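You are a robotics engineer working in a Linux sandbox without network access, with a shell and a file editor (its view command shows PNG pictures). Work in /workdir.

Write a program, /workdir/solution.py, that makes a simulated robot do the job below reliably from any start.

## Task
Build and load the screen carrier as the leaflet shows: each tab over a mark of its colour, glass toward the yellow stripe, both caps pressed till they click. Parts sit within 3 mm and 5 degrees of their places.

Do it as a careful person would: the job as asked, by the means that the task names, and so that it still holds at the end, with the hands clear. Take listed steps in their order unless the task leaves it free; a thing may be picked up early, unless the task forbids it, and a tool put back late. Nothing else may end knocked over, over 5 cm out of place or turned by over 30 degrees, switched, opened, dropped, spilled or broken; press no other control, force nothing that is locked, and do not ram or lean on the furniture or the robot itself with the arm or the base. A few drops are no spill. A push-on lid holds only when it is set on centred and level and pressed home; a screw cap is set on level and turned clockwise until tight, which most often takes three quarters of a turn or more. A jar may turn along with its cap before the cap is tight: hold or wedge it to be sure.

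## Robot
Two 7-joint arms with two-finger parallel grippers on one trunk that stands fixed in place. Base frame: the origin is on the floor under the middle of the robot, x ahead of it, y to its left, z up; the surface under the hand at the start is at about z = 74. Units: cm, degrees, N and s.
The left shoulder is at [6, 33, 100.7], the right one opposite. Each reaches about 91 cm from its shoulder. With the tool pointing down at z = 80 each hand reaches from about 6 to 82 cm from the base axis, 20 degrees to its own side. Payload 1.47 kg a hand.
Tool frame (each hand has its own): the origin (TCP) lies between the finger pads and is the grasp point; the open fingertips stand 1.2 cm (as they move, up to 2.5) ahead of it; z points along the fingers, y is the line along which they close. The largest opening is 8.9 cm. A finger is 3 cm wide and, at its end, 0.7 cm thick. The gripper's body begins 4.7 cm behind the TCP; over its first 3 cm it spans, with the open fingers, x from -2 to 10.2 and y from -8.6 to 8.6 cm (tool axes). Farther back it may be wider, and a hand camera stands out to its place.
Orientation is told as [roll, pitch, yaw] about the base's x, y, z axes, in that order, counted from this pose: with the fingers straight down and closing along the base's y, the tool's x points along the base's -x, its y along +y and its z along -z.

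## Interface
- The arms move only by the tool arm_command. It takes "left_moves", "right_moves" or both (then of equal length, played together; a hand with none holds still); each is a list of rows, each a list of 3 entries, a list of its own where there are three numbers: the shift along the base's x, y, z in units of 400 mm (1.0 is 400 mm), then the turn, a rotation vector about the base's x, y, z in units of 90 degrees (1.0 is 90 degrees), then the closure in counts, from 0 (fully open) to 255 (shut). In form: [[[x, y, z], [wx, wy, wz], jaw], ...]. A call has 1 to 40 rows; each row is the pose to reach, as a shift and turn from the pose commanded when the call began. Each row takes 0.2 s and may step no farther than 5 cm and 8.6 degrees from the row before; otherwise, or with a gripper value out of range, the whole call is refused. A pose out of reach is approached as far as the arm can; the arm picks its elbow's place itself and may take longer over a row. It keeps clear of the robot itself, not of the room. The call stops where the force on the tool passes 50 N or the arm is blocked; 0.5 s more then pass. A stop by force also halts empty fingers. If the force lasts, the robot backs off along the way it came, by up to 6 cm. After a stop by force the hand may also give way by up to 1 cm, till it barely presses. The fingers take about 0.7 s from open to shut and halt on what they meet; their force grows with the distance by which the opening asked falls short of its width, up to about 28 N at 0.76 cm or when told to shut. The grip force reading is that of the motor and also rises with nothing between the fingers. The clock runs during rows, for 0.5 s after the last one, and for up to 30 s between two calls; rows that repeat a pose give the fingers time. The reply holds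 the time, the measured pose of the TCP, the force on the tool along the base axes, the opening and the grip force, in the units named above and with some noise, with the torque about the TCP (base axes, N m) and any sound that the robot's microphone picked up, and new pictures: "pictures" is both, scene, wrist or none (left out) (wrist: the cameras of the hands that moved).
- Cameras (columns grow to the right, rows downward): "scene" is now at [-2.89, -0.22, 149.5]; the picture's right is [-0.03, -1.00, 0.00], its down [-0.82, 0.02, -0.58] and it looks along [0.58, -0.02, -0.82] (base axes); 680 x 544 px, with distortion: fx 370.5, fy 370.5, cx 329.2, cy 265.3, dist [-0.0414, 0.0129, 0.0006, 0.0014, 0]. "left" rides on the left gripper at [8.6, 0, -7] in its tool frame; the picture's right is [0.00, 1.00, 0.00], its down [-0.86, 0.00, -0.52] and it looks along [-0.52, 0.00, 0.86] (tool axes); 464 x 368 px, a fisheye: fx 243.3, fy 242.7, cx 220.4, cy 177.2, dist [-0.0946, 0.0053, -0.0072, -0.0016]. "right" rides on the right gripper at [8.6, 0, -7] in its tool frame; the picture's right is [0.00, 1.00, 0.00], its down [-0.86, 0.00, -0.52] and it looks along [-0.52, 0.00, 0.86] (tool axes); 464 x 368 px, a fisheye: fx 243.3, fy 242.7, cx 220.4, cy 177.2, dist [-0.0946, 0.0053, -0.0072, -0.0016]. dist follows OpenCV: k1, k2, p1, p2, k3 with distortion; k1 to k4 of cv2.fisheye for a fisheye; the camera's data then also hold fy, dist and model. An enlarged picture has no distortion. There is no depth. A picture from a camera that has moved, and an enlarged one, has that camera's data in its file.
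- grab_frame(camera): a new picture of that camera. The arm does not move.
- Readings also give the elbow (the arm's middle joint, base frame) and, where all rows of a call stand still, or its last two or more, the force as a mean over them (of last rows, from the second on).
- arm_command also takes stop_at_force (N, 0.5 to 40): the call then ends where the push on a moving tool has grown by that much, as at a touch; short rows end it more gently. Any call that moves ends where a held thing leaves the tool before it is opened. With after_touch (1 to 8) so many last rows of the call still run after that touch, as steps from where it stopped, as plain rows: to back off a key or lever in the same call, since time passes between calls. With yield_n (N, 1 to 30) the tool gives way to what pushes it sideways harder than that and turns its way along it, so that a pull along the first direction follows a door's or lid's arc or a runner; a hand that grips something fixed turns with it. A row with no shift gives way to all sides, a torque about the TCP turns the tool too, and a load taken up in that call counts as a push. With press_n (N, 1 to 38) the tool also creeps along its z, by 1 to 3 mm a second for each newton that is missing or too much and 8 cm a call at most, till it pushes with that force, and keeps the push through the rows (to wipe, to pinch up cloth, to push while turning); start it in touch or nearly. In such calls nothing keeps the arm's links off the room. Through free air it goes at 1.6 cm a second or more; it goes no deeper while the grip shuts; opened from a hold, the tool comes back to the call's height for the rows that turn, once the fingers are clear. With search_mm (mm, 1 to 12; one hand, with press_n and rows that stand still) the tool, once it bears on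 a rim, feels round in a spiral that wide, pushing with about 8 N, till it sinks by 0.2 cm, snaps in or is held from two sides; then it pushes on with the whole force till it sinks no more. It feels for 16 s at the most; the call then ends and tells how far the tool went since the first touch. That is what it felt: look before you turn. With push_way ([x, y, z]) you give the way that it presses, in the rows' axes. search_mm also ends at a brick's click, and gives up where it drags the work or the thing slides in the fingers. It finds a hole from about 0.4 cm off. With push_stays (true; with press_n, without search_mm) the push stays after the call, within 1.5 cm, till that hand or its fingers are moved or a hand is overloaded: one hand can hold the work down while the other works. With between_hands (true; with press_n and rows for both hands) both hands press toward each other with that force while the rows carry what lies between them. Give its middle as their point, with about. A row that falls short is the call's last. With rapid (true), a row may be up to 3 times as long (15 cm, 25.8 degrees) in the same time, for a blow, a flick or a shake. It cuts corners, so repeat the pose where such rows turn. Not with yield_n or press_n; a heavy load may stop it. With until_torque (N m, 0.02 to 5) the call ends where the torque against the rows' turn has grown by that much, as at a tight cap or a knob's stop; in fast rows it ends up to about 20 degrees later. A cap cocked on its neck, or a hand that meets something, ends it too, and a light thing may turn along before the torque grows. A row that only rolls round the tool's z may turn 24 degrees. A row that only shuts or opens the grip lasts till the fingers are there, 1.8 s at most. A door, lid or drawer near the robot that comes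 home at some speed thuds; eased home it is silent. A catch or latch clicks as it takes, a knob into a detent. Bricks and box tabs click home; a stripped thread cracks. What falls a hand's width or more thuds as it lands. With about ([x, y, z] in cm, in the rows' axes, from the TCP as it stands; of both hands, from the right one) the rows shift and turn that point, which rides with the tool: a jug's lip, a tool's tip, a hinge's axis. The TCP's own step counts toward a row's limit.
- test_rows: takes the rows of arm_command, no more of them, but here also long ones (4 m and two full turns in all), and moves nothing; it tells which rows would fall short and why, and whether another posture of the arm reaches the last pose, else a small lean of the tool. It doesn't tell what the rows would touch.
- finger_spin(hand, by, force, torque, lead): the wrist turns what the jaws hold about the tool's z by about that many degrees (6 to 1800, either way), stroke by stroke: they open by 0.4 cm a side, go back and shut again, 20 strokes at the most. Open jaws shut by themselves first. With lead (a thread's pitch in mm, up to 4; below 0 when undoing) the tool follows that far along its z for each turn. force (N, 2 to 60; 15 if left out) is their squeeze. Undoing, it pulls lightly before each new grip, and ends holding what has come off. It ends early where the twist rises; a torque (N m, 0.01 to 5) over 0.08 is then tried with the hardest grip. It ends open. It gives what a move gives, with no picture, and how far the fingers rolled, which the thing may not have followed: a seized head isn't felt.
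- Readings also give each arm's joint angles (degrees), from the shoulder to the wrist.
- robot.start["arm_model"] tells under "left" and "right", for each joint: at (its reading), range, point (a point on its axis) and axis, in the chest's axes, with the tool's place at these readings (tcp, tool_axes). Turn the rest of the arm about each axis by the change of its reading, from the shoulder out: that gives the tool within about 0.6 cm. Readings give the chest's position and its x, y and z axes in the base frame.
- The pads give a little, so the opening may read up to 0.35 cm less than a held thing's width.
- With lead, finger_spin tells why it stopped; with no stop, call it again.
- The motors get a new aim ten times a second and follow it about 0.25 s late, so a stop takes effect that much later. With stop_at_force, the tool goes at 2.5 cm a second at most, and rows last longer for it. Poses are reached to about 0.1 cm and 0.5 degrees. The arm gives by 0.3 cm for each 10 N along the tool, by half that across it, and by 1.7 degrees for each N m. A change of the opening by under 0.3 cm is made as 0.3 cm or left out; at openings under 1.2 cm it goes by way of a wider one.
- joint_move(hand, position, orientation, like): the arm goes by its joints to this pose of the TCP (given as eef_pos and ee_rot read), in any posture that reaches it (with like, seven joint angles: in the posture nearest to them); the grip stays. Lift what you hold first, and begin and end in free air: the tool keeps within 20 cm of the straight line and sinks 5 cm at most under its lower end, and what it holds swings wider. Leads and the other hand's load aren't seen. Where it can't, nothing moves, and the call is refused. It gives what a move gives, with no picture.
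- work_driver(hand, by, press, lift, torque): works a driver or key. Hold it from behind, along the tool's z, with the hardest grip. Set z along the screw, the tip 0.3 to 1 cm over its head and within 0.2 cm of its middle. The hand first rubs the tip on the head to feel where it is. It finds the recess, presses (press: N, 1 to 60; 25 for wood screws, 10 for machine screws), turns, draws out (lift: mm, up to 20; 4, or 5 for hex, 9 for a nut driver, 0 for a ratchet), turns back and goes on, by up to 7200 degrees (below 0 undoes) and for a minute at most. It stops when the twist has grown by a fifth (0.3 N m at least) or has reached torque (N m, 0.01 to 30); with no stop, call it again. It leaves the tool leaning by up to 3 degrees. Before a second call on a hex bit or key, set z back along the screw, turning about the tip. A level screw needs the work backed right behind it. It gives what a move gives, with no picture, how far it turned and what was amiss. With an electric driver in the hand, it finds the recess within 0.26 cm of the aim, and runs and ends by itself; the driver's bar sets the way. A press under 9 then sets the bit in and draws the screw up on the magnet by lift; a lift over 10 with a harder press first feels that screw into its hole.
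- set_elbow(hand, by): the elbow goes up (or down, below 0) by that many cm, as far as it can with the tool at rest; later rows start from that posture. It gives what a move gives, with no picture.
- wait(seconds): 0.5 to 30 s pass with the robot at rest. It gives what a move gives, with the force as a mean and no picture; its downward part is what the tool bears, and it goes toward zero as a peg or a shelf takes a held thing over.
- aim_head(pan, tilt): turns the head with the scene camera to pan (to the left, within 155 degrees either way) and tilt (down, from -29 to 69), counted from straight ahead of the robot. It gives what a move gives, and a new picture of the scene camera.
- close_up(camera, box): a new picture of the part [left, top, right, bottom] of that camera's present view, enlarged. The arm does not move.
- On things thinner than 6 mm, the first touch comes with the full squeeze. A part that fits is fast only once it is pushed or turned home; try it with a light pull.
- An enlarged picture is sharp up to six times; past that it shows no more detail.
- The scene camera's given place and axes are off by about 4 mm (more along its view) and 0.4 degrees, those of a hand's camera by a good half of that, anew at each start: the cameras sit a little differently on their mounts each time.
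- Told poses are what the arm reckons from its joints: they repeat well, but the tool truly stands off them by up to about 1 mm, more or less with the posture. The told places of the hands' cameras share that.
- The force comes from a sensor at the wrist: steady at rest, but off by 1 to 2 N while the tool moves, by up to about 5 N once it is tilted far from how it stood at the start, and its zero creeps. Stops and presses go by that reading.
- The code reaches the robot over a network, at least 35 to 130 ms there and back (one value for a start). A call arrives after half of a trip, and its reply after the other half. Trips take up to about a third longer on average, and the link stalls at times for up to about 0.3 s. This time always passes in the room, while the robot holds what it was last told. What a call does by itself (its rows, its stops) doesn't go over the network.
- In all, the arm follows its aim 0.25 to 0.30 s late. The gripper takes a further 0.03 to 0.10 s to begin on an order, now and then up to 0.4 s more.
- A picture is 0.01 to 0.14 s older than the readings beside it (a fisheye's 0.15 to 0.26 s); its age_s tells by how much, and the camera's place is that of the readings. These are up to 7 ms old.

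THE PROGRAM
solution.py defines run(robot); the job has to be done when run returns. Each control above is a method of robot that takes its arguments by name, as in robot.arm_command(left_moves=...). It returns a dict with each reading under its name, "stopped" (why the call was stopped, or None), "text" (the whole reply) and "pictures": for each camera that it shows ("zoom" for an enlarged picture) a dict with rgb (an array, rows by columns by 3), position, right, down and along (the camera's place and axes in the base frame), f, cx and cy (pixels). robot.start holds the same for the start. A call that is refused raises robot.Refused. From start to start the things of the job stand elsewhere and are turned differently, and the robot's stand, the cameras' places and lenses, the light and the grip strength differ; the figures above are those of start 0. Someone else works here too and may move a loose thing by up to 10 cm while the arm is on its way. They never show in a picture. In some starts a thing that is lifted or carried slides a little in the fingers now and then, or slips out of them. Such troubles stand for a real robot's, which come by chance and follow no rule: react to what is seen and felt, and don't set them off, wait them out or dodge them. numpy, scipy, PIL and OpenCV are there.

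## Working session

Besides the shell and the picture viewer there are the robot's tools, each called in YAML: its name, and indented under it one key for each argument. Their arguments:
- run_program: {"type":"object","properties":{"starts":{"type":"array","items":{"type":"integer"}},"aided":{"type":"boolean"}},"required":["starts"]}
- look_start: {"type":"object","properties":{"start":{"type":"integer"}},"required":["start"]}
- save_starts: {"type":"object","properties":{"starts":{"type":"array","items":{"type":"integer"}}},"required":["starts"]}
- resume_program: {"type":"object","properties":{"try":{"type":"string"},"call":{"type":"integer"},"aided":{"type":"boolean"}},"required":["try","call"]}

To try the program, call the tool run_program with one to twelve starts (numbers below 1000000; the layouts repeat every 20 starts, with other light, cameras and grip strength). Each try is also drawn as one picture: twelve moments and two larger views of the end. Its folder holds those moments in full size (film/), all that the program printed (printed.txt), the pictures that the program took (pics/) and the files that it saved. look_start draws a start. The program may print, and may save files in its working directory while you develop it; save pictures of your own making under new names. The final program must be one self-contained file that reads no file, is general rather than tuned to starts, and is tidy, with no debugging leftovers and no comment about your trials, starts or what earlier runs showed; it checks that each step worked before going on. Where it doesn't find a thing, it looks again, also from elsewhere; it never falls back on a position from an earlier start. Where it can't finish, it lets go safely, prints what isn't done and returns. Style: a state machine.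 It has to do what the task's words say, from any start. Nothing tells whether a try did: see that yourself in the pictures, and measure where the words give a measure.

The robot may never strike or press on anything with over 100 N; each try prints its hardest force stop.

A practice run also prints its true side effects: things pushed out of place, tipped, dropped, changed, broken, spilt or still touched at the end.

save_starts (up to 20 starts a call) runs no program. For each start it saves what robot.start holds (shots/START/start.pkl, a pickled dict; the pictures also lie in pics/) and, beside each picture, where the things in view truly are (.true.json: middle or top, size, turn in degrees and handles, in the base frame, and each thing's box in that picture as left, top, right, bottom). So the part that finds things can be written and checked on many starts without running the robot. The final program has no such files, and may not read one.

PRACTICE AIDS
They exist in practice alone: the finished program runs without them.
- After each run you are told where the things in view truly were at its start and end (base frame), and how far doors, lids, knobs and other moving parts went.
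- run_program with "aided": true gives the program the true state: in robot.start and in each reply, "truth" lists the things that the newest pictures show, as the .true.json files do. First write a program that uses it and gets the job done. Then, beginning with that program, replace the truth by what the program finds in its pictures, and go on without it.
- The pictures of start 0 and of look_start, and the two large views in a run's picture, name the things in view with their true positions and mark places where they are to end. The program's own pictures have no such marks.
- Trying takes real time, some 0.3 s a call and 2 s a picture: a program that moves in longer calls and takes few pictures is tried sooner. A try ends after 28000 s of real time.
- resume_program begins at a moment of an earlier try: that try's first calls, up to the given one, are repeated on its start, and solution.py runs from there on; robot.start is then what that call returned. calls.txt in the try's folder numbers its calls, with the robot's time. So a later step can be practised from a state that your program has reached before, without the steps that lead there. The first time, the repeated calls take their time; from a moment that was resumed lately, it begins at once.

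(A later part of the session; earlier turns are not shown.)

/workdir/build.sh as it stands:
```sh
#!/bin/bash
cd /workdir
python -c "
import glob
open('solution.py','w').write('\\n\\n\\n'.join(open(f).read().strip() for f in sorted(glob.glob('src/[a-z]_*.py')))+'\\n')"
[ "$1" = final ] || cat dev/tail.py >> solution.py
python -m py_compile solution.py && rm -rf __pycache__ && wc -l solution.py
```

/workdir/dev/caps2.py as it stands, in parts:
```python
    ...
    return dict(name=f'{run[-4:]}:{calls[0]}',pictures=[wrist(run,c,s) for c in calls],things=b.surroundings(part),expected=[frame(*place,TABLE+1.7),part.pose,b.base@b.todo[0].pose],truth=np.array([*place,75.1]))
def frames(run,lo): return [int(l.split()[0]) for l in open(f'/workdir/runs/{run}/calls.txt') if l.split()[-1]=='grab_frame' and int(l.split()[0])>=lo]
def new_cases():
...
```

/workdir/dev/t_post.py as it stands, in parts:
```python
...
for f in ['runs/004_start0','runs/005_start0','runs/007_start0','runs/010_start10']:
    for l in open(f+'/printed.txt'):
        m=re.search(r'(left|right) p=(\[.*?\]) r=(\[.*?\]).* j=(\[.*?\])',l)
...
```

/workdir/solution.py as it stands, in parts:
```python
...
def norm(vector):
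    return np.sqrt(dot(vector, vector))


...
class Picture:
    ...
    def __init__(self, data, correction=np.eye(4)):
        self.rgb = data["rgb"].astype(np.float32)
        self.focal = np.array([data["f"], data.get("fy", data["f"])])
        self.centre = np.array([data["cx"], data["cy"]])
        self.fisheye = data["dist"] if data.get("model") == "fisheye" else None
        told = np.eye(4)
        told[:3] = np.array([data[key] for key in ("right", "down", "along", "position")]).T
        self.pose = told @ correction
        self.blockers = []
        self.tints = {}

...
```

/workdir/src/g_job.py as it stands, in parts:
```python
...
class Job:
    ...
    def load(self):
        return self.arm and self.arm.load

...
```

```bash
cd /workdir && sed -n 1,420p src/g_job.py
```

```text
# ---------------------------------------------------------------- the job

VIEW_HEIGHT = TABLE + 15.2
OVER_A_HEAP = TABLE + 20.0
SAG = 2.5       # by so much a part may hang lower in the fingers than it was taken
STATIONS = [(0, 0, 90), (-10, 0, 90), (0, 10, 180), (0, -10, 180), (-10, 0, 270), (0, 0, 270)]
NUDGES = [(0.0, 0.0, 0.0), (0.0, 0.0, 0.0), (-0.2, 0.0, 0.0), (0.2, 0.0, 0.0), (0.0, 0.1, 0.0), (0.0, -0.1, 0.0),
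          (0.0, 0.0, 0.5), (0.0, 0.0, -0.5), (0.2, 0.1, -0.5), (-0.2, -0.1, 0.5), (0.2, -0.1, -0.5), (-0.2, 0.1, 0.5),
          (0.0, 0.2, 0.0), (0.0, -0.2, 0.0), (0.4, 0.0, 0.0), (-0.4, 0.0, 0.0)]    # along, across, yaw


class Job:
    """The state machine. Each state is a method that returns the state to go on with."""

    def __init__(self, robot):
        self.link = Link(robot)
        self.arms = {hand: Arm(self.link, hand) for hand in SHOULDERS}
        self.bench = Bench()
        self.scene_correction = np.eye(4)
        self.arm = self.part = self.seat = self.plan = self.lean = self.way = self.push = self.berth = None
        self.span, self.drag = 0.0, np.zeros(3)
        self.before = None      # the table's picture before a cap was taken
        self.vacated = []       # the pose from which the part was taken, once it has been
        self.failures, self.tried = Counter(), []
        self.random = np.random.default_rng(0)

    def run(self):
        state = self.find_base
        while state:
            try:
                state = state()
            except Dropped:
                state = self.recover
            except (Trouble, self.link.robot.Refused) as trouble:
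                state = self.give_up(trouble)

    def again(self, state, reason, limit=4):
        """Goes back to a state, unless the same thing has gone wrong too often in this step."""
        self.failures[reason] += 1
        if self.failures[reason] > limit:
            raise Trouble(reason)
        return state

    def use(self, hand, clear=CLEAR_HEIGHT):
        self.arms[other(hand)].park(clear)
        self.arm = self.arms[hand]

    @property
    def load(self):
        return self.arm and self.arm.load

    @property
    def meeting(self):
        """How far ahead a part is held up in the air: within easy reach, yet over the table."""
        return np.clip(self.bench.ahead, 48.0, 61.0)

    def check_hold(self):
        if self.arm.opening < self.span - 0.2 - 0.04 * self.span:
            raise Dropped

    # ------------------------------------------------------------ looking over the table

    def head_view(self, points, pieces=1):
        """A picture from the head, enlarged to these points."""
        view = Picture(self.link.call("aim_head", pan=0.0, tilt=48.0)["pictures"]["scene"])
        pixels = view.project(points)
        (left, top), (right, bottom) = np.clip([pixels.min(0), pixels.max(0)], 0, view.rgb.shape[1::-1])
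        cuts = np.linspace(left + 4, right - 4, pieces + 1)
        boxes = [[int(start - 4), int(top), int(end + 4), int(bottom)] for start, end in zip(cuts, cuts[1:])]
        picture = stitched([self.link.call("close_up", camera="scene", box=each)["pictures"]["zoom"] for each in boxes])
        picture.pose = picture.pose @ self.scene_correction
        return picture

    def overview(self, clear=CLEAR_HEIGHT):
        """The whole table, with both arms out of the way."""
        for arm in self.arms.values():
            arm.park(clear)
        return self.head_view([(30, 62, TABLE), (30, -62, TABLE), (105, 0, TABLE + 6)], 3)

    def views(self):
        """Pictures of the table: from the head, then from each hand at several places."""
        yield self.overview()
        if not self.load:
            for hand, shoulder in SHOULDERS.items():
                self.use(hand)
                for x, y in ((70, 0.9), (62, 1.5), (45, 1.2), (45, 0.3), (66, 0.2)):
                    place = np.array([x, y * shoulder[1], TABLE + 24])
                    tool = frame(*place, bearing(place - shoulder) + 180, 20.0) @ DOWN
                    self.arm.travel(within_reach(hand, tool), opening=FULL_OPENING)
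                    yield self.arm.look()

    def look_round(self, place, first, scale):
        """Pictures of a place on the table from four sides."""
        place = np.array([*place[:2], TABLE + 3.0])
        self.use(min(SHOULDERS, key=lambda hand: norm(SHOULDERS[hand] - place)), OVER_A_HEAP)
        arm, pictures = self.arm, []
        for side in range(first, 360, 90):
            eye = place + scale * (15.0 * direction(bearing(place - SHOULDERS[arm.hand]) + side) + (0.0, 0.0, 26.0))
            with suppress(Trouble):     # a view from where the hand gets to will do
                arm.travel(plan_view(arm.hand, eye, place, arm.pose, self.bench.obstacles()), FULL_OPENING, OVER_A_HEAP)
            pictures.append(arm.look())
        return pictures

    def find_base(self):
        for picture in self.views():
            if self.bench.find_base(picture, frame(*TABLE_MIDDLE), (30, 45), range(0, 360, 3)):
                return self.calibrate if not self.bench.built and not self.load else self.align
        raise Trouble("the base is not to be seen")

    def calibrate(self):
        """Each hand sees the base from several sides, which tells how the cameras sit on their mounts."""
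        bench = self.bench
        for hand, shoulder in SHOULDERS.items():
            self.use(hand)
            middle, sights = frame(*bench.base[:2, 3], VIEW_HEIGHT, bearing(bench.base[:3, 3] - shoulder)), []
            for out, aside, roll in STATIONS:
                tool = middle @ frame(out, aside, 0.0, roll) @ frame(x=3.0) @ DOWN
                self.arm.travel(within_reach(hand, tool, 63.0), opening=FULL_OPENING)
                sights.append(look_for(self.arm.look(), BASE.patches, BASE.edges, bench.base, 3.0, range(-4, 5),
                                       (0.5, 0.5, 0.3, 2.0, 0.5, 0.5)))
            solution = all(sights) and hand_eye([each.matches[0] for each in sights], levelled(sights[-1].pose, TABLE))
            if not solution:
                return self.again(self.find_base, "the hands do not see the base where it should be")
            bench.base, correction = solution
            self.arm.camera_correction = self.arm.camera_correction @ correction
        return self.arrange

    def arrange(self):
        """Lines the head's camera up with the hands, and decides whether the base must come nearer."""
        bench, picture = self.bench, self.overview()
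        seen = look_for(picture, BASE.patches, BASE.edges, bench.base, 3.5, range(-3, 4), FROM_AFAR, 0.3)
        if not seen:
            return self.again(self.find_base, "the head does not see the base where it should be")
        correction = inverse(picture.pose) @ bench.base @ inverse(seen.pose) @ picture.pose
        self.scene_correction, picture.pose = self.scene_correction @ correction, picture.pose @ correction
        bench.take_stock(picture)
        self.drag = plan_drag(bench.holder, bench.screens()) if bench.screens() else np.zeros(3)
        parts = [Part(part.kind, shifted(part.pose, self.drag * part.kind.is_screen)) for part in bench.loose]
        self.berth = plan_berth(picture, bench.base, parts, bench.todo)
        return self.choose

    def survey(self):
        """Looks for the parts that the next step needs. One that is nowhere to be seen may have fallen over."""
        bench, kind = self.bench, self.seat.kind
        for picture in self.views():
            bench.take_stock(picture)
            if bench.missing(kind) <= 0:
                return self.choose
        self.part = next((part for part in bench.vacant if part.kind is kind), Part(kind, frame(*TABLE_MIDDLE)))
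        bench.loose.append(self.part)
        bench.vacant.clear()
        return self.again(self.recover, f"a {kind.name} is not to be seen")

    # ------------------------------------------------------------ taking a part

    def choose(self):
        """Picks the part, the hand and the grip for the leaflet's next step."""
        bench = self.bench
        if not bench.todo:
            return self.finish
        self.seat, kind, self.vacated = bench.todo[0], bench.todo[0].kind, []
        parts = [part for part in bench.loose if part.kind is kind]
        if self.drag.any():
            self.part, self.plan = plan_drag_grip(bench.screens())
        elif bench.missing(kind) > 0:
            return self.survey
        elif not bench.built:
            self.part, self.seat, self.plan = plan_first_panel(parts, bench.todo[:2], bench.base, self.berth)
        else:
            seats = [Part(kind, bench.base @ step.pose) for step in bench.todo if step.kind is kind]
            things = bench.fixtures() + bench.loose if kind in (BAR, CAP) else ()
            self.part, _, self.plan = plan_kind(parts, seats, things, bench.standing_screens())[0]
        if self.plan.cost >= IMPOSSIBLE:
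            return self.recover
        if kind is CAP:
            self.before = self.overview()
        self.use(self.plan.hand)
        return self.find_screen if self.part.kind.is_screen else self.find_part

    def afresh(self, reason):
        """Goes for a part again. If that has not helped twice, it may no longer stand as it should."""
        if self.failures[reason] >= 2 and not self.drag.any():
            return self.again(self.recover, reason, 6)
        if self.part.kind.is_screen:
            self.bench.find_holder(self.overview())
        return self.again(self.choose, reason, 6)

    def view_from(self, tool):
        return within_reach(self.arm.hand, raised(tool, max(0.0, VIEW_HEIGHT - tool[2, 3])))

    def beside(self, tool):
        """A screen is seen from beside its plane, where its tab shows its face."""
        aside = tool[:3, 1] * np.sign(tool[:3, 1] @ (SHOULDERS[self.arm.hand] - tool[:3, 3]))
        return shifted(tool, 6 * aside - 3 * tool[:3, 0])

    def find_part(self):
        self.arm.travel(self.view_from(self.part.pose @ self.plan.grip), opening=FULL_OPENING)
        self.lean, before, reason = np.zeros(3), self.part.pose, f"the {self.part.kind.name} is not where it was seen"
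        if not self.bench.follow_part(self.arm.look(), self.part):
            self.bench.forget(self.part)
            return self.again(self.survey, reason, 6)
        moved = mismatch(self.part.kind, before, self.part.pose) > 1.8
        return self.again(self.choose, reason, 6) if moved else self.grasp

    def find_screen(self):
        view = self.view_from(self.beside(self.part.pose @ self.plan.grip))
        self.arm.travel(view, opening=self.part.kind.openings[0])
        self.lean = self.bench.follow_screen(self.arm.look(), self.part)
        return self.afresh(f"the {self.part.kind.name} is not where it was seen") if self.lean is None else self.grasp

    def grasp(self):
        arm, kind = self.arm, self.part.kind
        tool = self.part.pose @ self.plan.grip
        above = within_reach(arm.hand, raised(shifted(tool, self.lean), self.plan.depth + 1.0))
        arm.grip(kind.openings[0])
        arm.travel(above)
        arm.settle(above)
        blocked = arm.feel(shifted(tool, self.lean), force=6.0)
        if blocked and kind.is_screen:      # narrower and over the slot, the fingers pass a leaning neighbour
            arm.grip(0.8, by=(0.0, 0.0, 0.1) - self.lean)
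            blocked, self.lean = arm.feel(tool, force=6.0), np.zeros(3)
        if not blocked:
            arm.grip(0.0, by=-self.lean)
        if blocked or not arm.pinches(kind.size[1]):
            arm.grip(kind.openings[0])
            arm.move(above)
            return self.afresh(f"the fingers miss the {kind.name}")
        if self.drag.any():
            return self.drag_holder
        x, _, z, _, pitch, _ = unframe(inverse(arm.pose) @ tool)
        arm.load, self.span = Part(kind, frame(x, 0.0, z, pitch=pitch) @ inverse(self.plan.seat_grip)), kind.size[1]
        self.vacated = [self.part.pose]
        arm.move(within_reach(arm.hand, raised(arm.aim, 2.0)), pace=0.7, rest=0)
        return self.align

    def drag_holder(self):
        """Draws the holder nearer by its nearest screen, so that the farthest comes within reach."""
        arm, start = self.arm, self.arm.pose
        arm.feel(shifted(arm.aim, self.drag), force=14.0, pace=0.4)
        moved = (arm.pose - start)[:3, 3] * (1, 1, 0)
        arm.grip(self.part.kind.openings[0], by=(arm.pose - arm.aim)[:3, 3])
        arm.move(raised(arm.aim, 5.0), pace=1.0, rest=0)
        self.bench.place_holder(shifted(self.bench.holder, moved))
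        self.drag = np.zeros(3)
        return self.choose

    # ------------------------------------------------------------ setting it in

    def align(self):
        """Holds the part over its seat, and sees both in one picture."""
        arm, bench, kind = self.arm, self.bench, self.seat.kind
        height = kind.entry + HOVER + {CAP: 2.0, RAIL: 5.0 * bench.panels_lean}.get(kind, 0.0)
        view = raised(bench.base @ self.seat.pose @ inverse(arm.load.pose), height)
        if kind is BAR:
            view = shifted(view, 3.5 * view[:3, 1])
        arm.travel(within_reach(arm.hand, raised(view, SAG)))
        self.check_hold()
        if arm.move(within_reach(arm.hand, view), pace=0.5, stop_at_force=4.5):
            return self.again(self.inspect, f"the {kind.name} slides in the fingers")
        picture = arm.look()
        before, arm.load.pose = arm.load.pose, see_load(picture, kind, arm.pose, arm.load.pose)
        if mismatch(kind, before, arm.load.pose) > 1.0:
            return self.again(self.inspect, f"the {kind.name} slides in the fingers")
        picture = picture.behind(boxes_of([arm.load], arm.pose))
        if not bench.follow_base(picture, bench.base):
            return self.again(self.find_base, "the carrier is not where it was seen")
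        self.way = bench.way_in(picture, self.seat)
        return self.insert

    def insert(self):
        arm, kind, target = self.arm, self.seat.kind, self.way[-1]
        reason = f"the {kind.name} does not go in"
        along, across, yaw = NUDGES[self.failures[reason] % len(NUDGES)]
        nudge = target @ frame(along, across, 0.0, yaw) @ inverse(target)
        above, *way, home = [nudge @ pose @ inverse(arm.load.pose) for pose in self.way]
        arm.move(above, pace=1.5)
        arm.settle(above)
        arm.feel(*way, raised(home, -0.3), force=4.5 if kind.is_screen else 10.0, pace=0.35)
        if kind.is_screen:
            self.ease_in(way, home)
        if kind is CAP and 0.4 < (arm.pose - home)[2, 3] < 1.5:
            arm.move(arm.aim, press_n=10.0, search_mm=4.0, push_way=[0.0, 0.0, -1.0])
        if (arm.pose - home)[2, 3] < 0.2 + 0.3 * kind.entry:
            return self.slide_base if kind is PANEL and distance(self.bench.base, self.berth) > 2.0 else self.release
        arm.move(raised(arm.aim, (above - arm.aim)[2, 3]), pace=1.0)
        doubtful = self.failures[reason] % 4 == 2
        reassess = self.gauge if kind is CAP else self.inspect
        return self.again(reassess if doubtful else self.align, reason, 2 * len(NUDGES))

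    def ease_in(self, way, home):
        """Goes on with a screen that has only met the wall of its slot early, or rubs in both slots."""
        arm, along = self.arm, self.way[-1][:3, 0]
        if 4.0 < (arm.pose - home)[2, 3] < 5.4:
            foot = arm.load.pose @ frame(z=-arm.load.kind.size[2])
            early = np.clip(((arm.pose - way[1]) @ foot)[:3, 3] @ along, -0.35, 0.0) * along
            rest = [shifted(pose, early) for pose in way[2:]]
            arm.feel(*rest, shifted(raised(home, -0.3), early / 2), force=4.5, pace=0.35)
        short = (arm.pose - home)[2, 3]
        if 1.0 < short < 4.0:
            arm.feel(raised(arm.aim, -short), force=9.0)

    def gauge(self):
        """Touches the bar with the cap, to feel how far it has slid down between the fingers."""
        arm = self.arm
        inward = -3.5 * np.sign(self.seat.pose[0, 3]) * self.bench.base[:3, 0]
        on_bar = shifted(self.way[-1], inward) @ inverse(arm.load.pose)
        arm.move(raised(arm.aim, 1.0), raised(on_bar, (arm.aim - on_bar)[2, 3] + 1.0), pace=1.0)
        if arm.feel(raised(on_bar, -1.0), force=3.0, pace=0.2):
            arm.load.pose = inverse(raised(on_bar, (arm.pose - on_bar)[2, 3])) @ on_bar @ arm.load.pose
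        return self.align

    def slide_base(self):
        """Draws the base to its berth by the panel in its groove; step by step, for a steady pull jams it."""
        arm, bench, start = self.arm, self.bench, self.arm.pose
        slide = (self.berth - bench.base)[:3, 3]
        with suppress(Dropped):
            for pose in glide(start, shifted(start, slide + 0.3 * unit(slide)), 0.5):
                if arm.move(raised(pose, 0.1), rest=0) or norm(arm.force) > 14.0:
                    break
        moved = (arm.pose - start)[:3, 3] * (1, 1, 0) - 0.15 * unit(slide)
        arm.move(shifted(start, moved))
        bench.base, self.way = shifted(bench.base, moved), [shifted(pose, moved) for pose in self.way]
        return self.release

    def release(self):
        arm, kind, u = self.arm, self.seat.kind, self.seat.pose[0, 3]
        beside_rail = kind.is_screen and abs(u) > SLOTS[-2] + 1.0
        away = -0.2 * np.sign(u) * beside_rail * self.bench.base[:3, 0]
        self.part.pose, arm.load = self.way[-1], None
        arm.grip(kind.openings[1], by=(arm.pose - arm.aim)[:3, 3] + away)
        arm.move(within_reach(arm.hand, raised(arm.aim, kind.depth + 1.0)), pace=1.0, rest=0)
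        return self.check

    def check(self):
        """Sees from above that the part sits in its place."""
        arm, bench, kind = self.arm, self.bench, self.seat.kind
        view = raised(arm.aim, 3.0)
        if kind.is_screen or kind is RAIL:
            arm.travel(self.view_from(self.beside(view)))
        else:
            arm.travel(self.view_from(view), FULL_OPENING)
        return self.secure if bench.sits(arm.look(), self.seat) else self.recover

    def secure(self):
        """A cap is pushed down its pin with the shut fingertips till it clicks."""
        if self.seat.kind is not CAP or "snap" in self.link.sounds:
            return self.tick_off
        hand, tool = plan_press(self.part.pose, self.arm.hand, self.arm.pose)
        self.use(hand)
        arm = self.arm
        arm.travel(raised(tool, 1.0), opening=0.0)
        arm.feel(raised(tool, -0.6), force=6.0)
        for _ in range(9):
            deeper = shifted(arm.aim, (*(tool - arm.pose)[:2, 3], -0.5))
            if "snap" in self.link.sounds or arm.force[2] > 42.0 or arm.move(deeper, pace=0.3, rest=0):
                break
        arm.move(raised(tool, 1.0), pace=0.7, rest=0)
        return self.check if "snap" in self.link.sounds else self.again(self.check, "the cap does not click", 3)

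    def tick_off(self):
        self.bench.fill(self.seat, self.part)
        self.failures, self.tried, self.link.sounds = Counter(), [], []
        return self.choose

    # ------------------------------------------------------------ getting a part back

    def recover(self):
        """Looks from all sides for a part that has left the fingers or does not sit as it should."""
        bench, part, kind = self.bench, self.part, self.part.kind
        expected = [part.pose, bench.base @ self.seat.pose]
        bounced = self.load and is_new(self.arm.pose @ self.load.pose, expected)
        if self.load:
            expected.insert(0, self.arm.pose @ self.load.pose)
            self.arm.load = None
        pictures, searched, place, things = [], list(self.vacated), expected[0], bench.surroundings(part)
        scale, on_the_spot = (0.55, int(not bounced)) if kind is CAP else (1.0, 2)
        for attempt in range(6):
            if attempt >= on_the_spot:
                picture = self.overview(OVER_A_HEAP)
                place = spot(picture, self.before, kind, expected, things, searched[-3:], self.random)
            searched.append(place)
            pictures = pictures[-4:] + self.look_round(place[:3, 3], 45 - 45 * (attempt % 2), scale)
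            sight = locate(pictures, kind, [place, *expected], things, self.random, 24.0 * scale ** 2)
            if not sight or sight.support < SURE or merit_of(sight) < 0.8:
                continue
            if bench.is_seated(laid_flat(kind, sight.pose), self.seat):
                part.pose = sight.pose
                return self.secure
            if is_plain(kind, sight, things):
                part.pose = laid_flat(kind, sight.pose)
                return self.retake
        bench.forget(part)
        return self.again(self.survey, f"the {kind.name} is lost from sight", 1)

    def retake(self):
        """A part that stands as it did at first is taken in the usual way, and any other as it lies."""
        part, kind = self.part, self.part.kind
        if kind is CAP and stands_free(part, self.bench.surroundings(part)):
            part.pose = levelled(part.pose, TABLE + kind.rest)
        elif any(mismatch(kind, part.pose, pose) < 1.2 for pose in self.vacated):
            part.pose = self.vacated[0]
        else:
            return self.again(self.salvage, f"the {kind.name} cannot be taken up again", 10)
        return self.again(self.choose, f"the {kind.name} cannot be brought to its place", 6)

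    def salvage(self):
        """Takes the part up as it lies, and draws it clear."""
        part, kind, things = self.part, self.part.kind, self.bench.surroundings(self.part)
        goal = self.bench.goal(self.seat, part)
        hand, grip = plan_salvage(goal, part.pose, boxes_of(things), self.tried)
        worth = grip.costs + 2.5 * len(self.tried) - 5.0
        worth /= 1 + self.failures["a push is blocked"] ** 2
        self.push = kind is not CAP and plan_push(goal, part, things, self.tried, worth)
        if self.push:
            return self.push_free
        if grip.costs >= IMPOSSIBLE:
            raise Trouble(f"the {kind.name} lies out of reach")
        tool, self.span = part.pose @ grip.tools, grip.spans
        grip.openings -= 0.6 * (len(self.tried) % 2)     # after a miss, narrower fingers may get past a neighbour
        self.tried.append(tool)
```

```bash
cd /workdir && sed -n '421,$p' src/g_job.py
```

```text
        arm = self.approach(hand, tool @ frame(z=-5.0), grip.openings)
        if self.take(arm, tool, grip):
            arm.load = Part(kind, pinched(kind, inverse(arm.pose) @ part.pose, self.span))
            if any(self.draw_out(ways_out(arm, self.span, things)[choice]) for choice in (0, 3, 6, 9)):
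                self.tried = []
                return self.stand_cap if kind is CAP else self.inspect
            part.pose, arm.load = arm.pose @ arm.load.pose, None
        arm.grip(grip.openings)
        arm.feel(arm.aim @ frame(z=-5.0), force=9.0)
        return self.recover

    def approach(self, hand, tool, opening):
        """Brings a hand to a pose near the fallen part, which may stand higher than all else."""
        clear = max(CLEAR_HEIGHT, corners_of(boxes_of([self.part]))[:, 2].max() + 2.0)
        self.use(hand, clear)
        self.arm.travel(tool, opening, clear)
        return self.arm

    def draw_out(self, shifts):
        """Tells whether the load came all the way without catching on something."""
        for shift in shifts:
            if self.arm.feel(shifted(self.arm.aim, shift), force=7.0):
                self.arm.move(shifted(self.arm.aim, -0.5 * unit(shift)))
                return False
        return True

    def push_free(self):
        """The fingers push the part along its length, out of the place that hems it in."""
        push, self.tried = self.push, [self.push.tool]
        on_table = corners_of(boxes_of([self.part]))[:, 2].max() < TABLE + BASE_SIZE[2]
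        arm = self.approach(push.hand, raised(push.tool, 4.0), push.opening)
        arm.settle(arm.aim)
        if arm.feel(raised(push.tool, -1.0 if on_table else -0.4), force=3.5, pace=0.3) and not on_table:
            arm.move(raised(arm.aim, 0.1), rest=0)
        start = arm.pose
        if (start - push.tool)[2, 3] < 1.0:
            arm.feel(shifted(arm.aim, push.shift + unit(push.shift)), force=7.0 if on_table else 2.0, pace=0.3)
            self.part.pose = shifted(self.part.pose, (arm.pose - start)[:3, 3])
        self.failures["a push is blocked"] += distance(arm.pose, start) < 3.0
        arm.feel(shifted(arm.aim, -0.6 * unit(push.shift)), raised(arm.aim, 3.0), force=9.0)
        self.bench.find_base(self.overview(OVER_A_HEAP), self.bench.base, 6.0, range(-15, 16, 3))
        return self.recover

    def stand_cap(self):
        """A cap is set down on the table, as upright as the grip allows, to be taken afresh."""
        self.set_down(righting(inverse(self.load.pose)[None])[0][0])
        return self.recover

    @staticmethod
    def take(arm, tool, grip):
        """Feels its way in along the fingers and shuts them. Tells whether they hold the part."""
        arm.settle(arm.aim)
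        growth = fingertip(grip.spans) - fingertip(grip.openings)
        touched = arm.feel(tool @ frame(z=1.5 * growth), force=3.5, pace=0.4)
        short = (tool - arm.pose)[:3, 3] @ tool[:3, 2]
        if short > 0.7:
            return False
        arm.grip(0.0, by=-tool[:3, 2] * growth * (0.7 if touched else 1.0))
        return arm.pinches(grip.spans, 0.9)

    def inspect(self):
        """Shows the part to the head from both sides, to see how it sits between the fingers."""
        arm, kind, views = self.arm, self.part.kind, []
        tools = [frame(self.meeting, 0.3 * SHOULDERS[arm.hand][1], MEETING_HEIGHT, yaw) @ DOWN for yaw in (-90, 90)]
        for tool in sorted(tools, key=lambda tool: abs(posture(arm.hand, tool)[2] - arm.roll)):
            arm.travel(arm.lifted(tool, CLEAR_HEIGHT))
            self.check_hold()
            room = [(pose, low - 3.0, high + 3.0) for pose, low, high in boxes_of([arm.load], arm.pose)]
            picture = self.head_view(corners_of(room))
            views.append(clues_in_hand(picture, arm.pose, self.span, self.bench.surroundings(self.part)))
        if not arm.pinches(self.span):
            arm.load.pose = see_wedged(views, arm.load, self.random)
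            return self.hand_over
        sights = likeliest_flip(views, arm.load)
        least = max(0.4, 0.75 * max(sight.support for sight in sights))
        seen = [sight.pose for sight in sights if sight.support > least] or [arm.load.pose]
        held = pinched(kind, halfway(seen[0], seen[-1]), self.span)
        holds = np.array([held @ frame(yaw=turn) for turn in kind.turns])
        goal = self.bench.goal(self.seat, self.part)
        costs = goal.directly(arm.hand, inverse(holds))
        arm.load.pose = holds[costs.argmin()]
        return self.align if costs.min() < goal.least_cost + HANDOVER else self.hand_over

    def hand_over(self):
        """The other hand takes the part by a better grip."""
        giver, taker, kind = self.arm, self.arms[other(self.arm.hand)], self.part.kind
        goal = self.bench.goal(self.seat, self.part)
        grip, pose = plan_handover(goal, giver.hand, giver.load, self.span, self.meeting)
        if grip.costs >= IMPOSSIBLE:
            raise Trouble(f"the {kind.name} cannot be turned the right way")
        giver.travel(pose @ inverse(giver.load.pose))
        tool = giver.pose @ giver.load.pose @ grip.tools
        taker.travel(tool @ frame(z=-12.0), grip.openings)
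        self.check_hold()
        if self.take(taker, tool, grip):
            taker.load = Part(kind, pinched(kind, inverse(taker.pose) @ giver.pose @ giver.load.pose, grip.spans))
            giver.load, self.arm, free, opening, self.span = None, taker, giver, self.span + 2.0, grip.spans
        else:
            free, opening = taker, grip.openings
        free.grip(opening)
        free.move(free.aim @ frame(z=-12.0), pace=1.5)
        free.park()
        return self.again(self.inspect, f"the hands cannot pass the {kind.name} on", 8)

    # ------------------------------------------------------------ the end

    def set_down(self, attitude):
        """Lays the load on a free spot of the table, with the tool in this attitude."""
        arm = self.arm
        tool = plan_set_down(arm, attitude, self.bench.surroundings(self.part)[1:], self.bench.ahead)
        arm.travel(raised(tool, SAG + 0.5))
        arm.feel(raised(tool, -1.0), force=3.0, pace=0.12)
        self.part.pose, arm.load = arm.pose @ arm.load.pose, None
        arm.grip(self.span + 2.0)
        arm.move(arm.aim @ frame(z=-5.0), pace=1.0)

    def give_up(self, trouble):
        """Lets go safely and tells what is left to do."""
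        print(f"Stopped because {trouble}. Not done:", ", ".join(step.kind.name for step in self.bench.todo))
        with suppress(Trouble, Dropped, self.link.robot.Refused):
            if self.load:
                self.set_down(DOWN)
        for arm in self.arms.values():
            with suppress(Trouble, Dropped, self.link.robot.Refused):
                arm.park(OVER_A_HEAP)

    def finish(self):
        for arm in self.arms.values():
            arm.park()
        print("The carrier is built and loaded.")


def run(robot):
    Job(robot).run()
```

```bash
cd /workdir && grep -n '#\|"""' solution.py | grep -v -- '-----' | sed 's/^\([0-9]*\):.*#/\1 #/; s/^\([0-9]*\): */\1 /' | sed -n 1,330p | cut -c1-135 | head -c 26000
```

```text
1 """Builds and loads the screen carrier: panels, rails, screens, keeper bar, caps.
6 """
26 """A step did not work, and the job cannot go on from here."""
30 """The part has left the fingers."""
43 """The six numbers from which frame() makes this pose."""
49 """Many poses at once."""
60 """The points, moved by the pose; by each pose, if there are several."""
73 """Between two poses, seen from above."""
95 """Even steps of a tool from one pose to the other, with so many more full turns on the way.
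98 """
148 """The image's values at these fractional pixels (an array of rows of pixels)."""
155 """How far from the eye each ray enters the box; infinite if it misses."""
163 """A fisheye or undistorted picture, with the camera's pose and the boxes that block its view."""
177 """The same picture, with these further boxes known to block the view."""
208 """For each pixel, from 0 to 1, how much it has of this colour."""
227 """Greys are told apart by how their brightness and blueness differ from the table's."""
246 """One picture from enlarged parts of the same view."""
262 """Points that should show this colour (weight over 0) or should not (under 0)."""
268 """The level poses near the centre at which the patches agree best with the picture.
271 """
307 """The level pose, turned so that its x lies along the long lines that the picture shows round it."""
322 """Samples of an edge that has its face on the left, seen against the face's normal.
326 """
354 """Edge points of a model, and the lines in a picture on which they were found."""
367 """Which edge points have their face toward the eye, and no wall in sight to be taken for them."""
373 """Looks for each visible edge point within reach (cm) of where the pose puts it."""
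402 """Robust least squares. freedom says how far each value may stray from zero."""
421 # the share of the visible edge points that were found in their places
427 """Moves the pose until the edges lie on those of the pictures.
430 """
445 """The true pose of a level thing and the camera's correction, from its matches in several views.
448 """
469 """A coloured box, from its extents along the three axes."""
478 """The colour, centre, normal and two half sides of each face that is more than a line."""
486 """Samples of a body's surface. Each row holds a point, its normal, its area and its colour."""
498 """The edges of a body's faces, for fitting from any side."""
515 """How deep the boxes get into the obstacles and the margin round them, in all.
518 """
535 """What a picture shows beyond the known blocks: for each colour, from -1 (not here) to 1 (here, and new)."""
557 # each edge's normal, with its angle doubled
560 """The points' pixels, their rows and columns, and whether they are in open view."""
570 """For each pose, the area of the skin that the picture bears out, less that which it denies."""
576 """For each pose, the share of the edges that run along edges of the picture."""
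606 """The looks of a kind of part and the ways to handle it."""
608 # length, width and height of its body
609 # height of its top over the table, where it waits
610 # for searching by colour
611 # for fitting, seen from above
612 # its shape in colours, the most telling last, for finding it however it lies
613 # boxes of what stands out from the body
614 # how far the fingers reach down past its top
615 # of the fingers, to take it and to let it go
616 # how far it slides into its seat
617 # offset along it, yaw and tilt of the hand
618 # about its upright axis, that leave it the same
619 # score from which a search takes it for found
627 """Where along a screen its tab stands."""
632 """Those that a search has to try."""
650 """A round part with a hole in its bottom."""
665 """The rims and the hole, and those lines along the wall at which it turns out of sight."""
776 """The screens' holder, with x along the screens. Its patches are those of a full one."""
795 """The leaflet's board, told by the two large drawings at its foot. It leans back."""
807 """A thing that is only known as an obstacle; its first block encloses it."""
821 """A part and its pose: in the robot's frame while it is loose, else in that of what bears it."""
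844 """Reads each slot's colour and which way its screen faces from the tabs."""
856 """The parts in the leaflet's order, each with its pose in the finished carrier."""
870 # from the shoulder to the wrist, and to the tool
879 """With the elbow up: shoulder-to-wrist distance, wrist bend, and wrist roll (0 to 360)."""
895 """How awkward tool poses are for the arm; IMPOSSIBLE or more if it can't take them."""
908 """The pose, drawn level toward the shoulder until the arm reaches it."""
918 """How far the fingertips stand ahead of the tool point."""
923 """The two fingers, at one or many poses and openings."""
934 """Wrist, body, camera, linkage and fingers."""
941 """What the gripper hides from its own camera, as boxes in the tool's frame."""
956 """One arm with its gripper and camera. It keeps track of the pose that was last commanded."""
962 # the part that it holds, with its pose in the tool's frame
988 """Whether the shoulder has turned so far that it will soon be at its end."""
993 """Of the wrist, from 0 to 360."""
997 """Sends the poses as rows. Returns why the arm stopped, or None."""
1027 """Sets the opening (0 squeezes), with a small shift of the tool if asked."""
1032 """Whether the fingers have stopped on something of that width."""
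1040 """Moves slowly through the poses. Tells whether it met that force on the way."""
1044 """Distance and angle from the measured pose to this one."""
1053 """Trims the pose in free air. Moves go by steps of 0.1 cm and 0.5 degrees, so less is left."""
1064 """The pose, raised till the hand and its load are over that height, and within reach."""
1069 """Up, across and down to the pose, with the wrist rolling the way that it has room for."""
1076 """Goes to the pose, over everything on the table."""
1093 """Takes a fresh posture at this pose, going by the joints."""
1115 """The connection to the robot, with its newest readings and the sounds that it has heard."""
1136 """The tool's pose in a part's frame, with the fingers' lowest corner that deep."""
1142 """For each tool pose, a cost for coming near the obstacles, and a high one for meeting them."""
1148 """For each tool pose, how far the fingers would get into the margin beside a screen's tab."""
1160 # the tool in the frame of the part where it waits
1161 # the tool in the frame of the part's seat
1166 """The easiest way to take a part from one pose to the other without changing the grip."""
1181 # the fingers must come down on the side that has no tall tabs
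1191 """Shares parts of one kind out among their seats. Returns (part, seat, plan) for each."""
1208 """The easiest tool pose that has the hand's camera near the eye and the place well in view."""
1222 """The hand and its pose for pressing on the middle of a cap, with the shut fingers' ends or their edge."""
1233 """The pose of the base that makes the job easiest: where it stands, or nearer to the robot."""
1248 """The panel, seat and plan to begin with. The other panel will find the base in its berth."""
1258 """The shift of the holder that brings its farthest screen within reach; it may be none."""
1268 """The nearest screen, and a deep grip on its middle."""
1276 """How far the base can slide this way before it meets something or the table's edge."""
1289 """Poses over a seat, each by a shift along the part and the lifts of two points at its foot."""
1296 """A panel's front end goes into the groove first, and along it to its end."""
1302 """A rail's way onto two panels whose tops stand off their places by so much along it.
1305 """
1311 """A screen's front corner goes into its slot first and up to the wall, which leaves all the play to the other.
1314 """
1331 """Grips on one part, or a single one."""
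1332 # the tool's pose in the part's frame as the fingers close
1333 # the same once they have turned the part square to them
1334 # what lies between the fingers
1342 """The cheapest, with these costs added."""
1346 """The hand's boxes on its way in to each grip."""
1353 """How much of other things the fingers would pinch along with the part."""
1364 """Across any diameter and from any side."""
1375 """Across the faces from all round the rim, even a little askew, and across the edges from either side."""
1409 """A seat to be filled, and the boxes of what stands round it."""
1415 """The cost of setting the part in from each of these holds."""
1431 """The cost of getting the part in from each of these grips, directly or by way of the other hand."""
1442 """The hand and the grip with which to take up a part that lies in this pose."""
1462 # where the fingers start from
1468 """For each end of the part and each of some lengths, the freest way to push it so far.
1471 """
1505 """A push that brings a hemmed-in part to where it is easier to grip, or None if that costs over the limit."""
1516 """Ways to draw the load from where it lies, the freest first: each a shift along a line and one straight up."""
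1524 # they come off the panels at a touch
1534 """The grip by which the other hand takes the part over, and the part's pose in the air, about so far ahead."""
1562 """The easiest free spot and heading for the tool in this attitude, with the load just over the table."""
1573 """For each hold on a cap, the tool's tilt that sets it down most nearly upright, and what is then amiss."""
1591 """Searches round the guess by colour, then fits the edges. Returns None if they don't agree."""
1600 """The poses in which parts of this kind seem to stand waiting."""
1607 """Other things are orange too, but a rail shows its edges and stands within reach."""
1616 """The exact pose of a standing panel, which looks much the same when turned round or moved on by a rib."""
1625 """The part's pose in the tool's frame, for it may have slid down or turned between the fingers."""
1637 """What is known of the things on the table, and how pictures bring it up to date."""
1642 # parts that a closer look did not bear out
1649 """They do so in their grooves till a rail holds them."""
1656 """Those in the holder and those in the carrier."""
1669 """How far from the robot the row of things stands, which is well inside the table's edge."""
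1676 """Everything that is known, but for this part."""
1699 """Refines the carrier's pose from a picture that shows it close to the guess."""
1726 """Looks for those things whose places are not known."""
1744 """Refines a loose part's pose from close by. Tells whether it is still there."""
1756 """Refines the poses of the holder and of a screen in it.
1759 """
1775 """The best fit of a panel that stands in its groove and may lean."""
1780 """Whether the picture shows the part down in its seat."""
1792 """Whether a part in this pose is in its seat."""
1799 """The poses by which a part goes from above its seat into it, as the picture shows the carrier."""
1824 """The skin with its areas weighted: a small patch of a strong colour tells more than a dull face."""
1838 """The points in space that several pictures show in this colour though nothing known is there."""
1850 """How well the pictures bear out each pose, judged by so many samples of the part's skin and edges."""
1857 """Poses that explain the new colours in the pictures."""
1872 """The poses to which ever finer guesses lead from these, the best first."""
1892 """How far a part's corners lie apart between two poses, at the most."""
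1905 """The poses in which a part fills the same room."""
1911 """The nearest pose in which a part lies on the table, with its length level."""
1919 """The height of the highest known thing at each of these places."""
1925 """Likely poses near this one in which a part may have come to rest."""
1944 """The merit of a panel whose slots show as dark lines at its top, and not at its foot."""
1954 """The leaflet is as white as a cap, and its edge may pass for one."""
1959 """Whether a fit is good enough to reach for the part. A cap on its side shows fewer edges than one on end."""
1970 """Fits all of a part's edges, first loosely and then closely."""
1979 """The likeliest fit of a part that is none of the known things, or None.
1982 """
2004 """The poses of caps that would shade the places where a picture differs from an earlier one, the clearest first."""
2010 # small spots only
2016 """Roughly where a picture of the whole table shows the part, or else where it was last seen."""
2027 """A part that lies on its side, but for a little, is taken to lie quite so."""
2031 # is round, so any spin will do
2041 """Whether a part stands upright on the table, with room round it."""
2047 """The pose nearest to this one in the tool's frame at which fingers that close on the span hold the part."""
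2058 """What a picture shows beyond the hand and the known things, all in the tool's frame."""
2068 """The fit of a part that may have slid and turned between the fingers; one for each flip."""
2088 """The fits, one for each view, of the way round in which the part most likely sits between the fingers."""
2095 """The pose of a part that may be wedged askew between the fingers, from two views."""
2109 # by so much a part may hang lower in the fingers than it was taken
2113 # along, across, yaw
2117 """The state machine. Each state is a method that returns the state to go on with."""
2126 # the table's picture before a cap was taken
2127 # the pose from which the part was taken, once it has been
2142 """Goes back to a state, unless the same thing has gone wrong too often in this step."""
2158 """How far ahead a part is held up in the air: within easy reach, yet over the table."""
2168 """A picture from the head, enlarged to these points."""
2179 """The whole table, with both arms out of the way."""
2185 """Pictures of the table: from the head, then from each hand at several places."""
2197 """Pictures of a place on the table from four sides."""
2203 # a view from where the hand gets to will do
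2215 """Each hand sees the base from several sides, which tells how the cameras sit on their mounts."""
2233 """Lines the head's camera up with the hands, and decides whether the base must come nearer."""
2247 """Looks for the parts that the next step needs. One that is nowhere to be seen may have fallen over."""
2261 """Picks the part, the hand and the grip for the leaflet's next step."""
2285 """Goes for a part again. If that has not helped twice, it may no longer stand as it should."""
2296 """A screen is seen from beside its plane, where its tab shows its face."""
2323 # narrower and over the slot, the fingers pass a leaning neighbour
2341 """Draws the holder nearer by its nearest screen, so that the farthest comes within reach."""
2354 """Holds the part over its seat, and sees both in one picture."""
2395 """Goes on with a screen that has only met the wall of its slot early, or rubs in both slots."""
2407 """Touches the bar with the cap, to feel how far it has slid down between the fingers."""
2417 """Draws the base to its berth by the panel in its groove; step by step, for a steady pull jams it."""
2439 """Sees from above that the part sits in its place."""
2449 """A cap is pushed down its pin with the shut fingertips till it clicks."""
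2472 """Looks from all sides for a part that has left the fingers or does not sit as it should."""
2500 """A part that stands as it did at first is taken in the usual way, and any other as it lies."""
2511 """Takes the part up as it lies, and draws it clear."""
2523 # after a miss, narrower fingers may get past a neighbour
2537 """Brings a hand to a pose near the fallen part, which may stand higher than all else."""
2544 """Tells whether the load came all the way without catching on something."""
2552 """The fingers push the part along its length, out of the place that hems it in."""
2569 """A cap is set down on the table, as upright as the grip allows, to be taken afresh."""
2575 """Feels its way in along the fingers and shuts them. Tells whether they hold the part."""
2586 """Shows the part to the head from both sides, to see how it sits between the fingers."""
2609 """The other hand takes the part by a better grip."""
2632 """Lays the load on a free spot of the table, with the tool in this attitude."""
2642 """Lets go safely and tells what is left to do."""
```

```bash
cd /workdir && grep -n "Dropped" solution.py; grep -n "class Link" -A48 solution.py; python -m pyflakes solution.py 2>&1 | head
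```

```text
29:class Dropped(Exception):
1018:                raise Dropped
2136:            except Dropped:
2163:            raise Dropped
2420:        with suppress(Dropped):
2644:        with suppress(Trouble, Dropped, self.link.robot.Refused):
2648:            with suppress(Trouble, Dropped, self.link.robot.Refused):
1114:class Link:
1115-    """The connection to the robot, with its newest readings and the sounds that it has heard."""
1116-
1117-    def __init__(self, robot):
1118-        self.robot = robot
1119-        self.readings = dict(robot.start)
1120-        self.sounds = []
1121-
1122-    def call(self, control, **arguments):
1123-        reply = getattr(self.robot, control)(**arguments)
1124-        self.readings.update(reply)
1125-        self.sounds += re.findall(r"\w+", " ".join(re.findall(r"heard:(.*)", reply["text"])))
1126-        return reply
1127-
1128-
1129-# ---------------------------------------------------------------- choosing grips
1130-
1131-HOVER = 0.8
1132-LONGEST_DRAG = 4.2
1133-
1134-
1135-def grip_pose(offset, depth, yaw, tilt):
1136-    """The tool's pose in a part's frame, with the fingers' lowest corner that deep."""
1137-    tips = frame(offset, 0.0, 1.5 * abs(np.sin(np.radians(tilt))) - depth, yaw, tilt)
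1138-    return tips @ frame(z=FINGERTIP) @ DOWN
1139-
1140-
1141-def crowding(tools, opening, obstacles):
1142-    """For each tool pose, a cost for coming near the obstacles, and a high one for meeting them."""
1143-    hand = hand_boxes(tools, opening)
1144-    return overlap(hand, obstacles, 0.8) + 15 * overlap(hand, obstacles, 0.1)
1145-
1146-
1147-def tab_clash(tools, screens):
1148-    """For each tool pose, how far the fingers would get into the margin beside a screen's tab."""
1149-    worst = np.zeros(tools.shape[:-2])
1150-    for screen, depth in itertools.product(screens, (0.8, -0.7)):
1151-        x, y, _ = np.moveaxis(carry(inverse(screen.pose), tools[..., :3, 3] + depth * tools[..., :3, 2]), -1, 0)
1152-        worst = np.maximum(worst, (3.1 - np.abs(x - screen.kind.tab)) * (np.abs(y) < 3.6))
1153-    return worst
1154-
1155-
1156-@dataclass
1157-class Plan:
1158-    cost: float
1159-    hand: str
1160-    grip: np.ndarray        # the tool in the frame of the part where it waits
1161-    seat_grip: np.ndarray   # the tool in the frame of the part's seat
1162-    depth: float
python3.13: No module named pyflakes
```

```bash
cd /workdir && python - <<'E'
p='src/g_job.py'
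s=open(p).read()
s=s.replace('''            except Dropped:
                state = self.recover
''','''            except Dropped:
                print(f"The {self.part.kind.name} has slipped out of the fingers.")
                state = self.recover
''')
open(p,'w').write(s)
E
./build.sh final && diff backup/solution_final_d.py solution.py; python -m py_compile solution.py && echo ok
cat > dev/signs.py <<'E'
"""signs.py RUNPREFIX: from calls.txt and the pictures' camera data, count in-hand inspections and searches for a fallen part."""
import sys, glob, json, re, numpy as np
for d in sorted(glob.glob(f"/workdir/runs/{sys.argv[1]}*")):
    calls = [l.split() for l in open(d + "/calls.txt")]
    names = [c[3] for c in calls]
    single = [calls[i][1] for i in range(len(names) - 2) if names[i] == "aim_head" and names[i + 1] == "close_up" and names[i + 2] != "close_up"]
    views = []
    for f in sorted(glob.glob(d + "/pics/*_left.json") + glob.glob(d + "/pics/*_right.json")):
        j = json.load(open(f))
        views.append((f.split("/")[-1], np.array(j["position"]), np.array(j["along"])))
    rounds, i = [], 9
    while i + 3 < len(views):
        q = views[i:i + 4]
        eyes = np.array([v[1] for v in q]); mid = eyes.mean(0)
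        r = np.linalg.norm((eyes - mid)[:, :2], axis=1)
        opposite = np.linalg.norm((eyes[0] + eyes[2] - eyes[1] - eyes[3])[:2]) / 2
        cross = abs(np.cross(eyes[2] - eyes[0], eyes[3] - eyes[1])[2])
        if len({v[0].split("_")[1] for v in q}) == 1 and opposite < 7 and cross > 120 and r.max() < 22 and i > 12:
            rounds.append(q[0][0][:3]); i += 4
        else:
            i += 1
    print(d.split("/")[-1], "in-hand looks at", single, "| looks round at pictures", rounds, "|", open(d + "/printed.txt").read().strip().replace("\n", " / ")[:200])
E
python dev/signs.py 087 | cut -c1-170; python dev/signs.py 088 | cut -c1-170
```

```text
2659 solution.py
2136a2137
>                 print(f"The {self.part.kind.name} has slipped out of the fingers.")
ok
087_start3016 in-hand looks at [] | looks round at pictures ['175', '224'] | The carrier is built and loaded.
087_start3017 in-hand looks at [] | looks round at pictures ['073', '220'] | The carrier is built and loaded.
087_start3018 in-hand looks at ['165.1', '173.4'] | looks round at pictures ['164'] | The carrier is built and loaded.
087_start3019 in-hand looks at [] | looks round at pictures ['111', '133', '208'] | The carrier is built and loaded.
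087_start3020 in-hand looks at [] | looks round at pictures ['072', '133', '162', '212'] | The carrier is built and loaded.
087_start3021 in-hand looks at [] | looks round at pictures ['141'] | The carrier is built and loaded.
087_start3022 in-hand looks at ['218.7', '227.1', '262.3', '270.7'] | looks round at pictures ['097', '192', '241'] | The carrier is built and loaded.
087_start3023 in-hand looks at [] | looks round at pictures ['145'] | The carrier is built and loaded.
087_start3024 in-hand looks at [] | looks round at pictures ['136', '197'] | The carrier is built and loaded.
087_start3025 in-hand looks at [] | looks round at pictures ['136'] | The carrier is built and loaded.
087_start3026 in-hand looks at [] | looks round at pictures ['097', '147'] | The carrier is built and loaded.
087_start3027 in-hand looks at [] | looks round at pictures ['124', '146', '224'] | The carrier is built and loaded.
088_start3028 in-hand looks at [] | looks round at pictures ['058', '117', '145', '167'] | The carrier is built and loaded.
088_start3029 in-hand looks at ['540.8', '549.1', '584.0', '592.4'] | looks round at pictures ['077', '117', '140', '198', '284'] | The carrier is built and loaded.
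088_start3030 in-hand looks at [] | looks round at pictures ['067', '122', '172'] | The carrier is built and loaded.
088_start3031 in-hand looks at ['263.5', '271.5', '303.8', '312.0'] | looks round at pictures ['131', '204', '259', '390'] | The carrier is built and loaded.
088_start3032 in-hand looks at [] | looks round at pictures ['236'] | The carrier is built and loaded.
088_start3033 in-hand looks at [] | looks round at pictures ['075', '104', '173', '210'] | The carrier is built and loaded.
088_start3034 in-hand looks at [] | looks round at pictures ['090', '154'] | The carrier is built and loaded.
088_start3035 in-hand looks at [] | looks round at pictures ['084', '113', '135', '192'] | The carrier is built and loaded.
088_start3036 in-hand looks at [] | looks round at pictures ['175'] | The carrier is built and loaded.
088_start3037 in-hand looks at [] | looks round at pictures ['073', '191'] | The carrier is built and loaded.
088_start3038 in-hand looks at ['456.9', '465.1'] | looks round at pictures ['099', '149'] | The carrier is built and loaded.
088_start3039 in-hand looks at [] | looks round at pictures ['111', '134', '207'] | The carrier is built and loaded.
```

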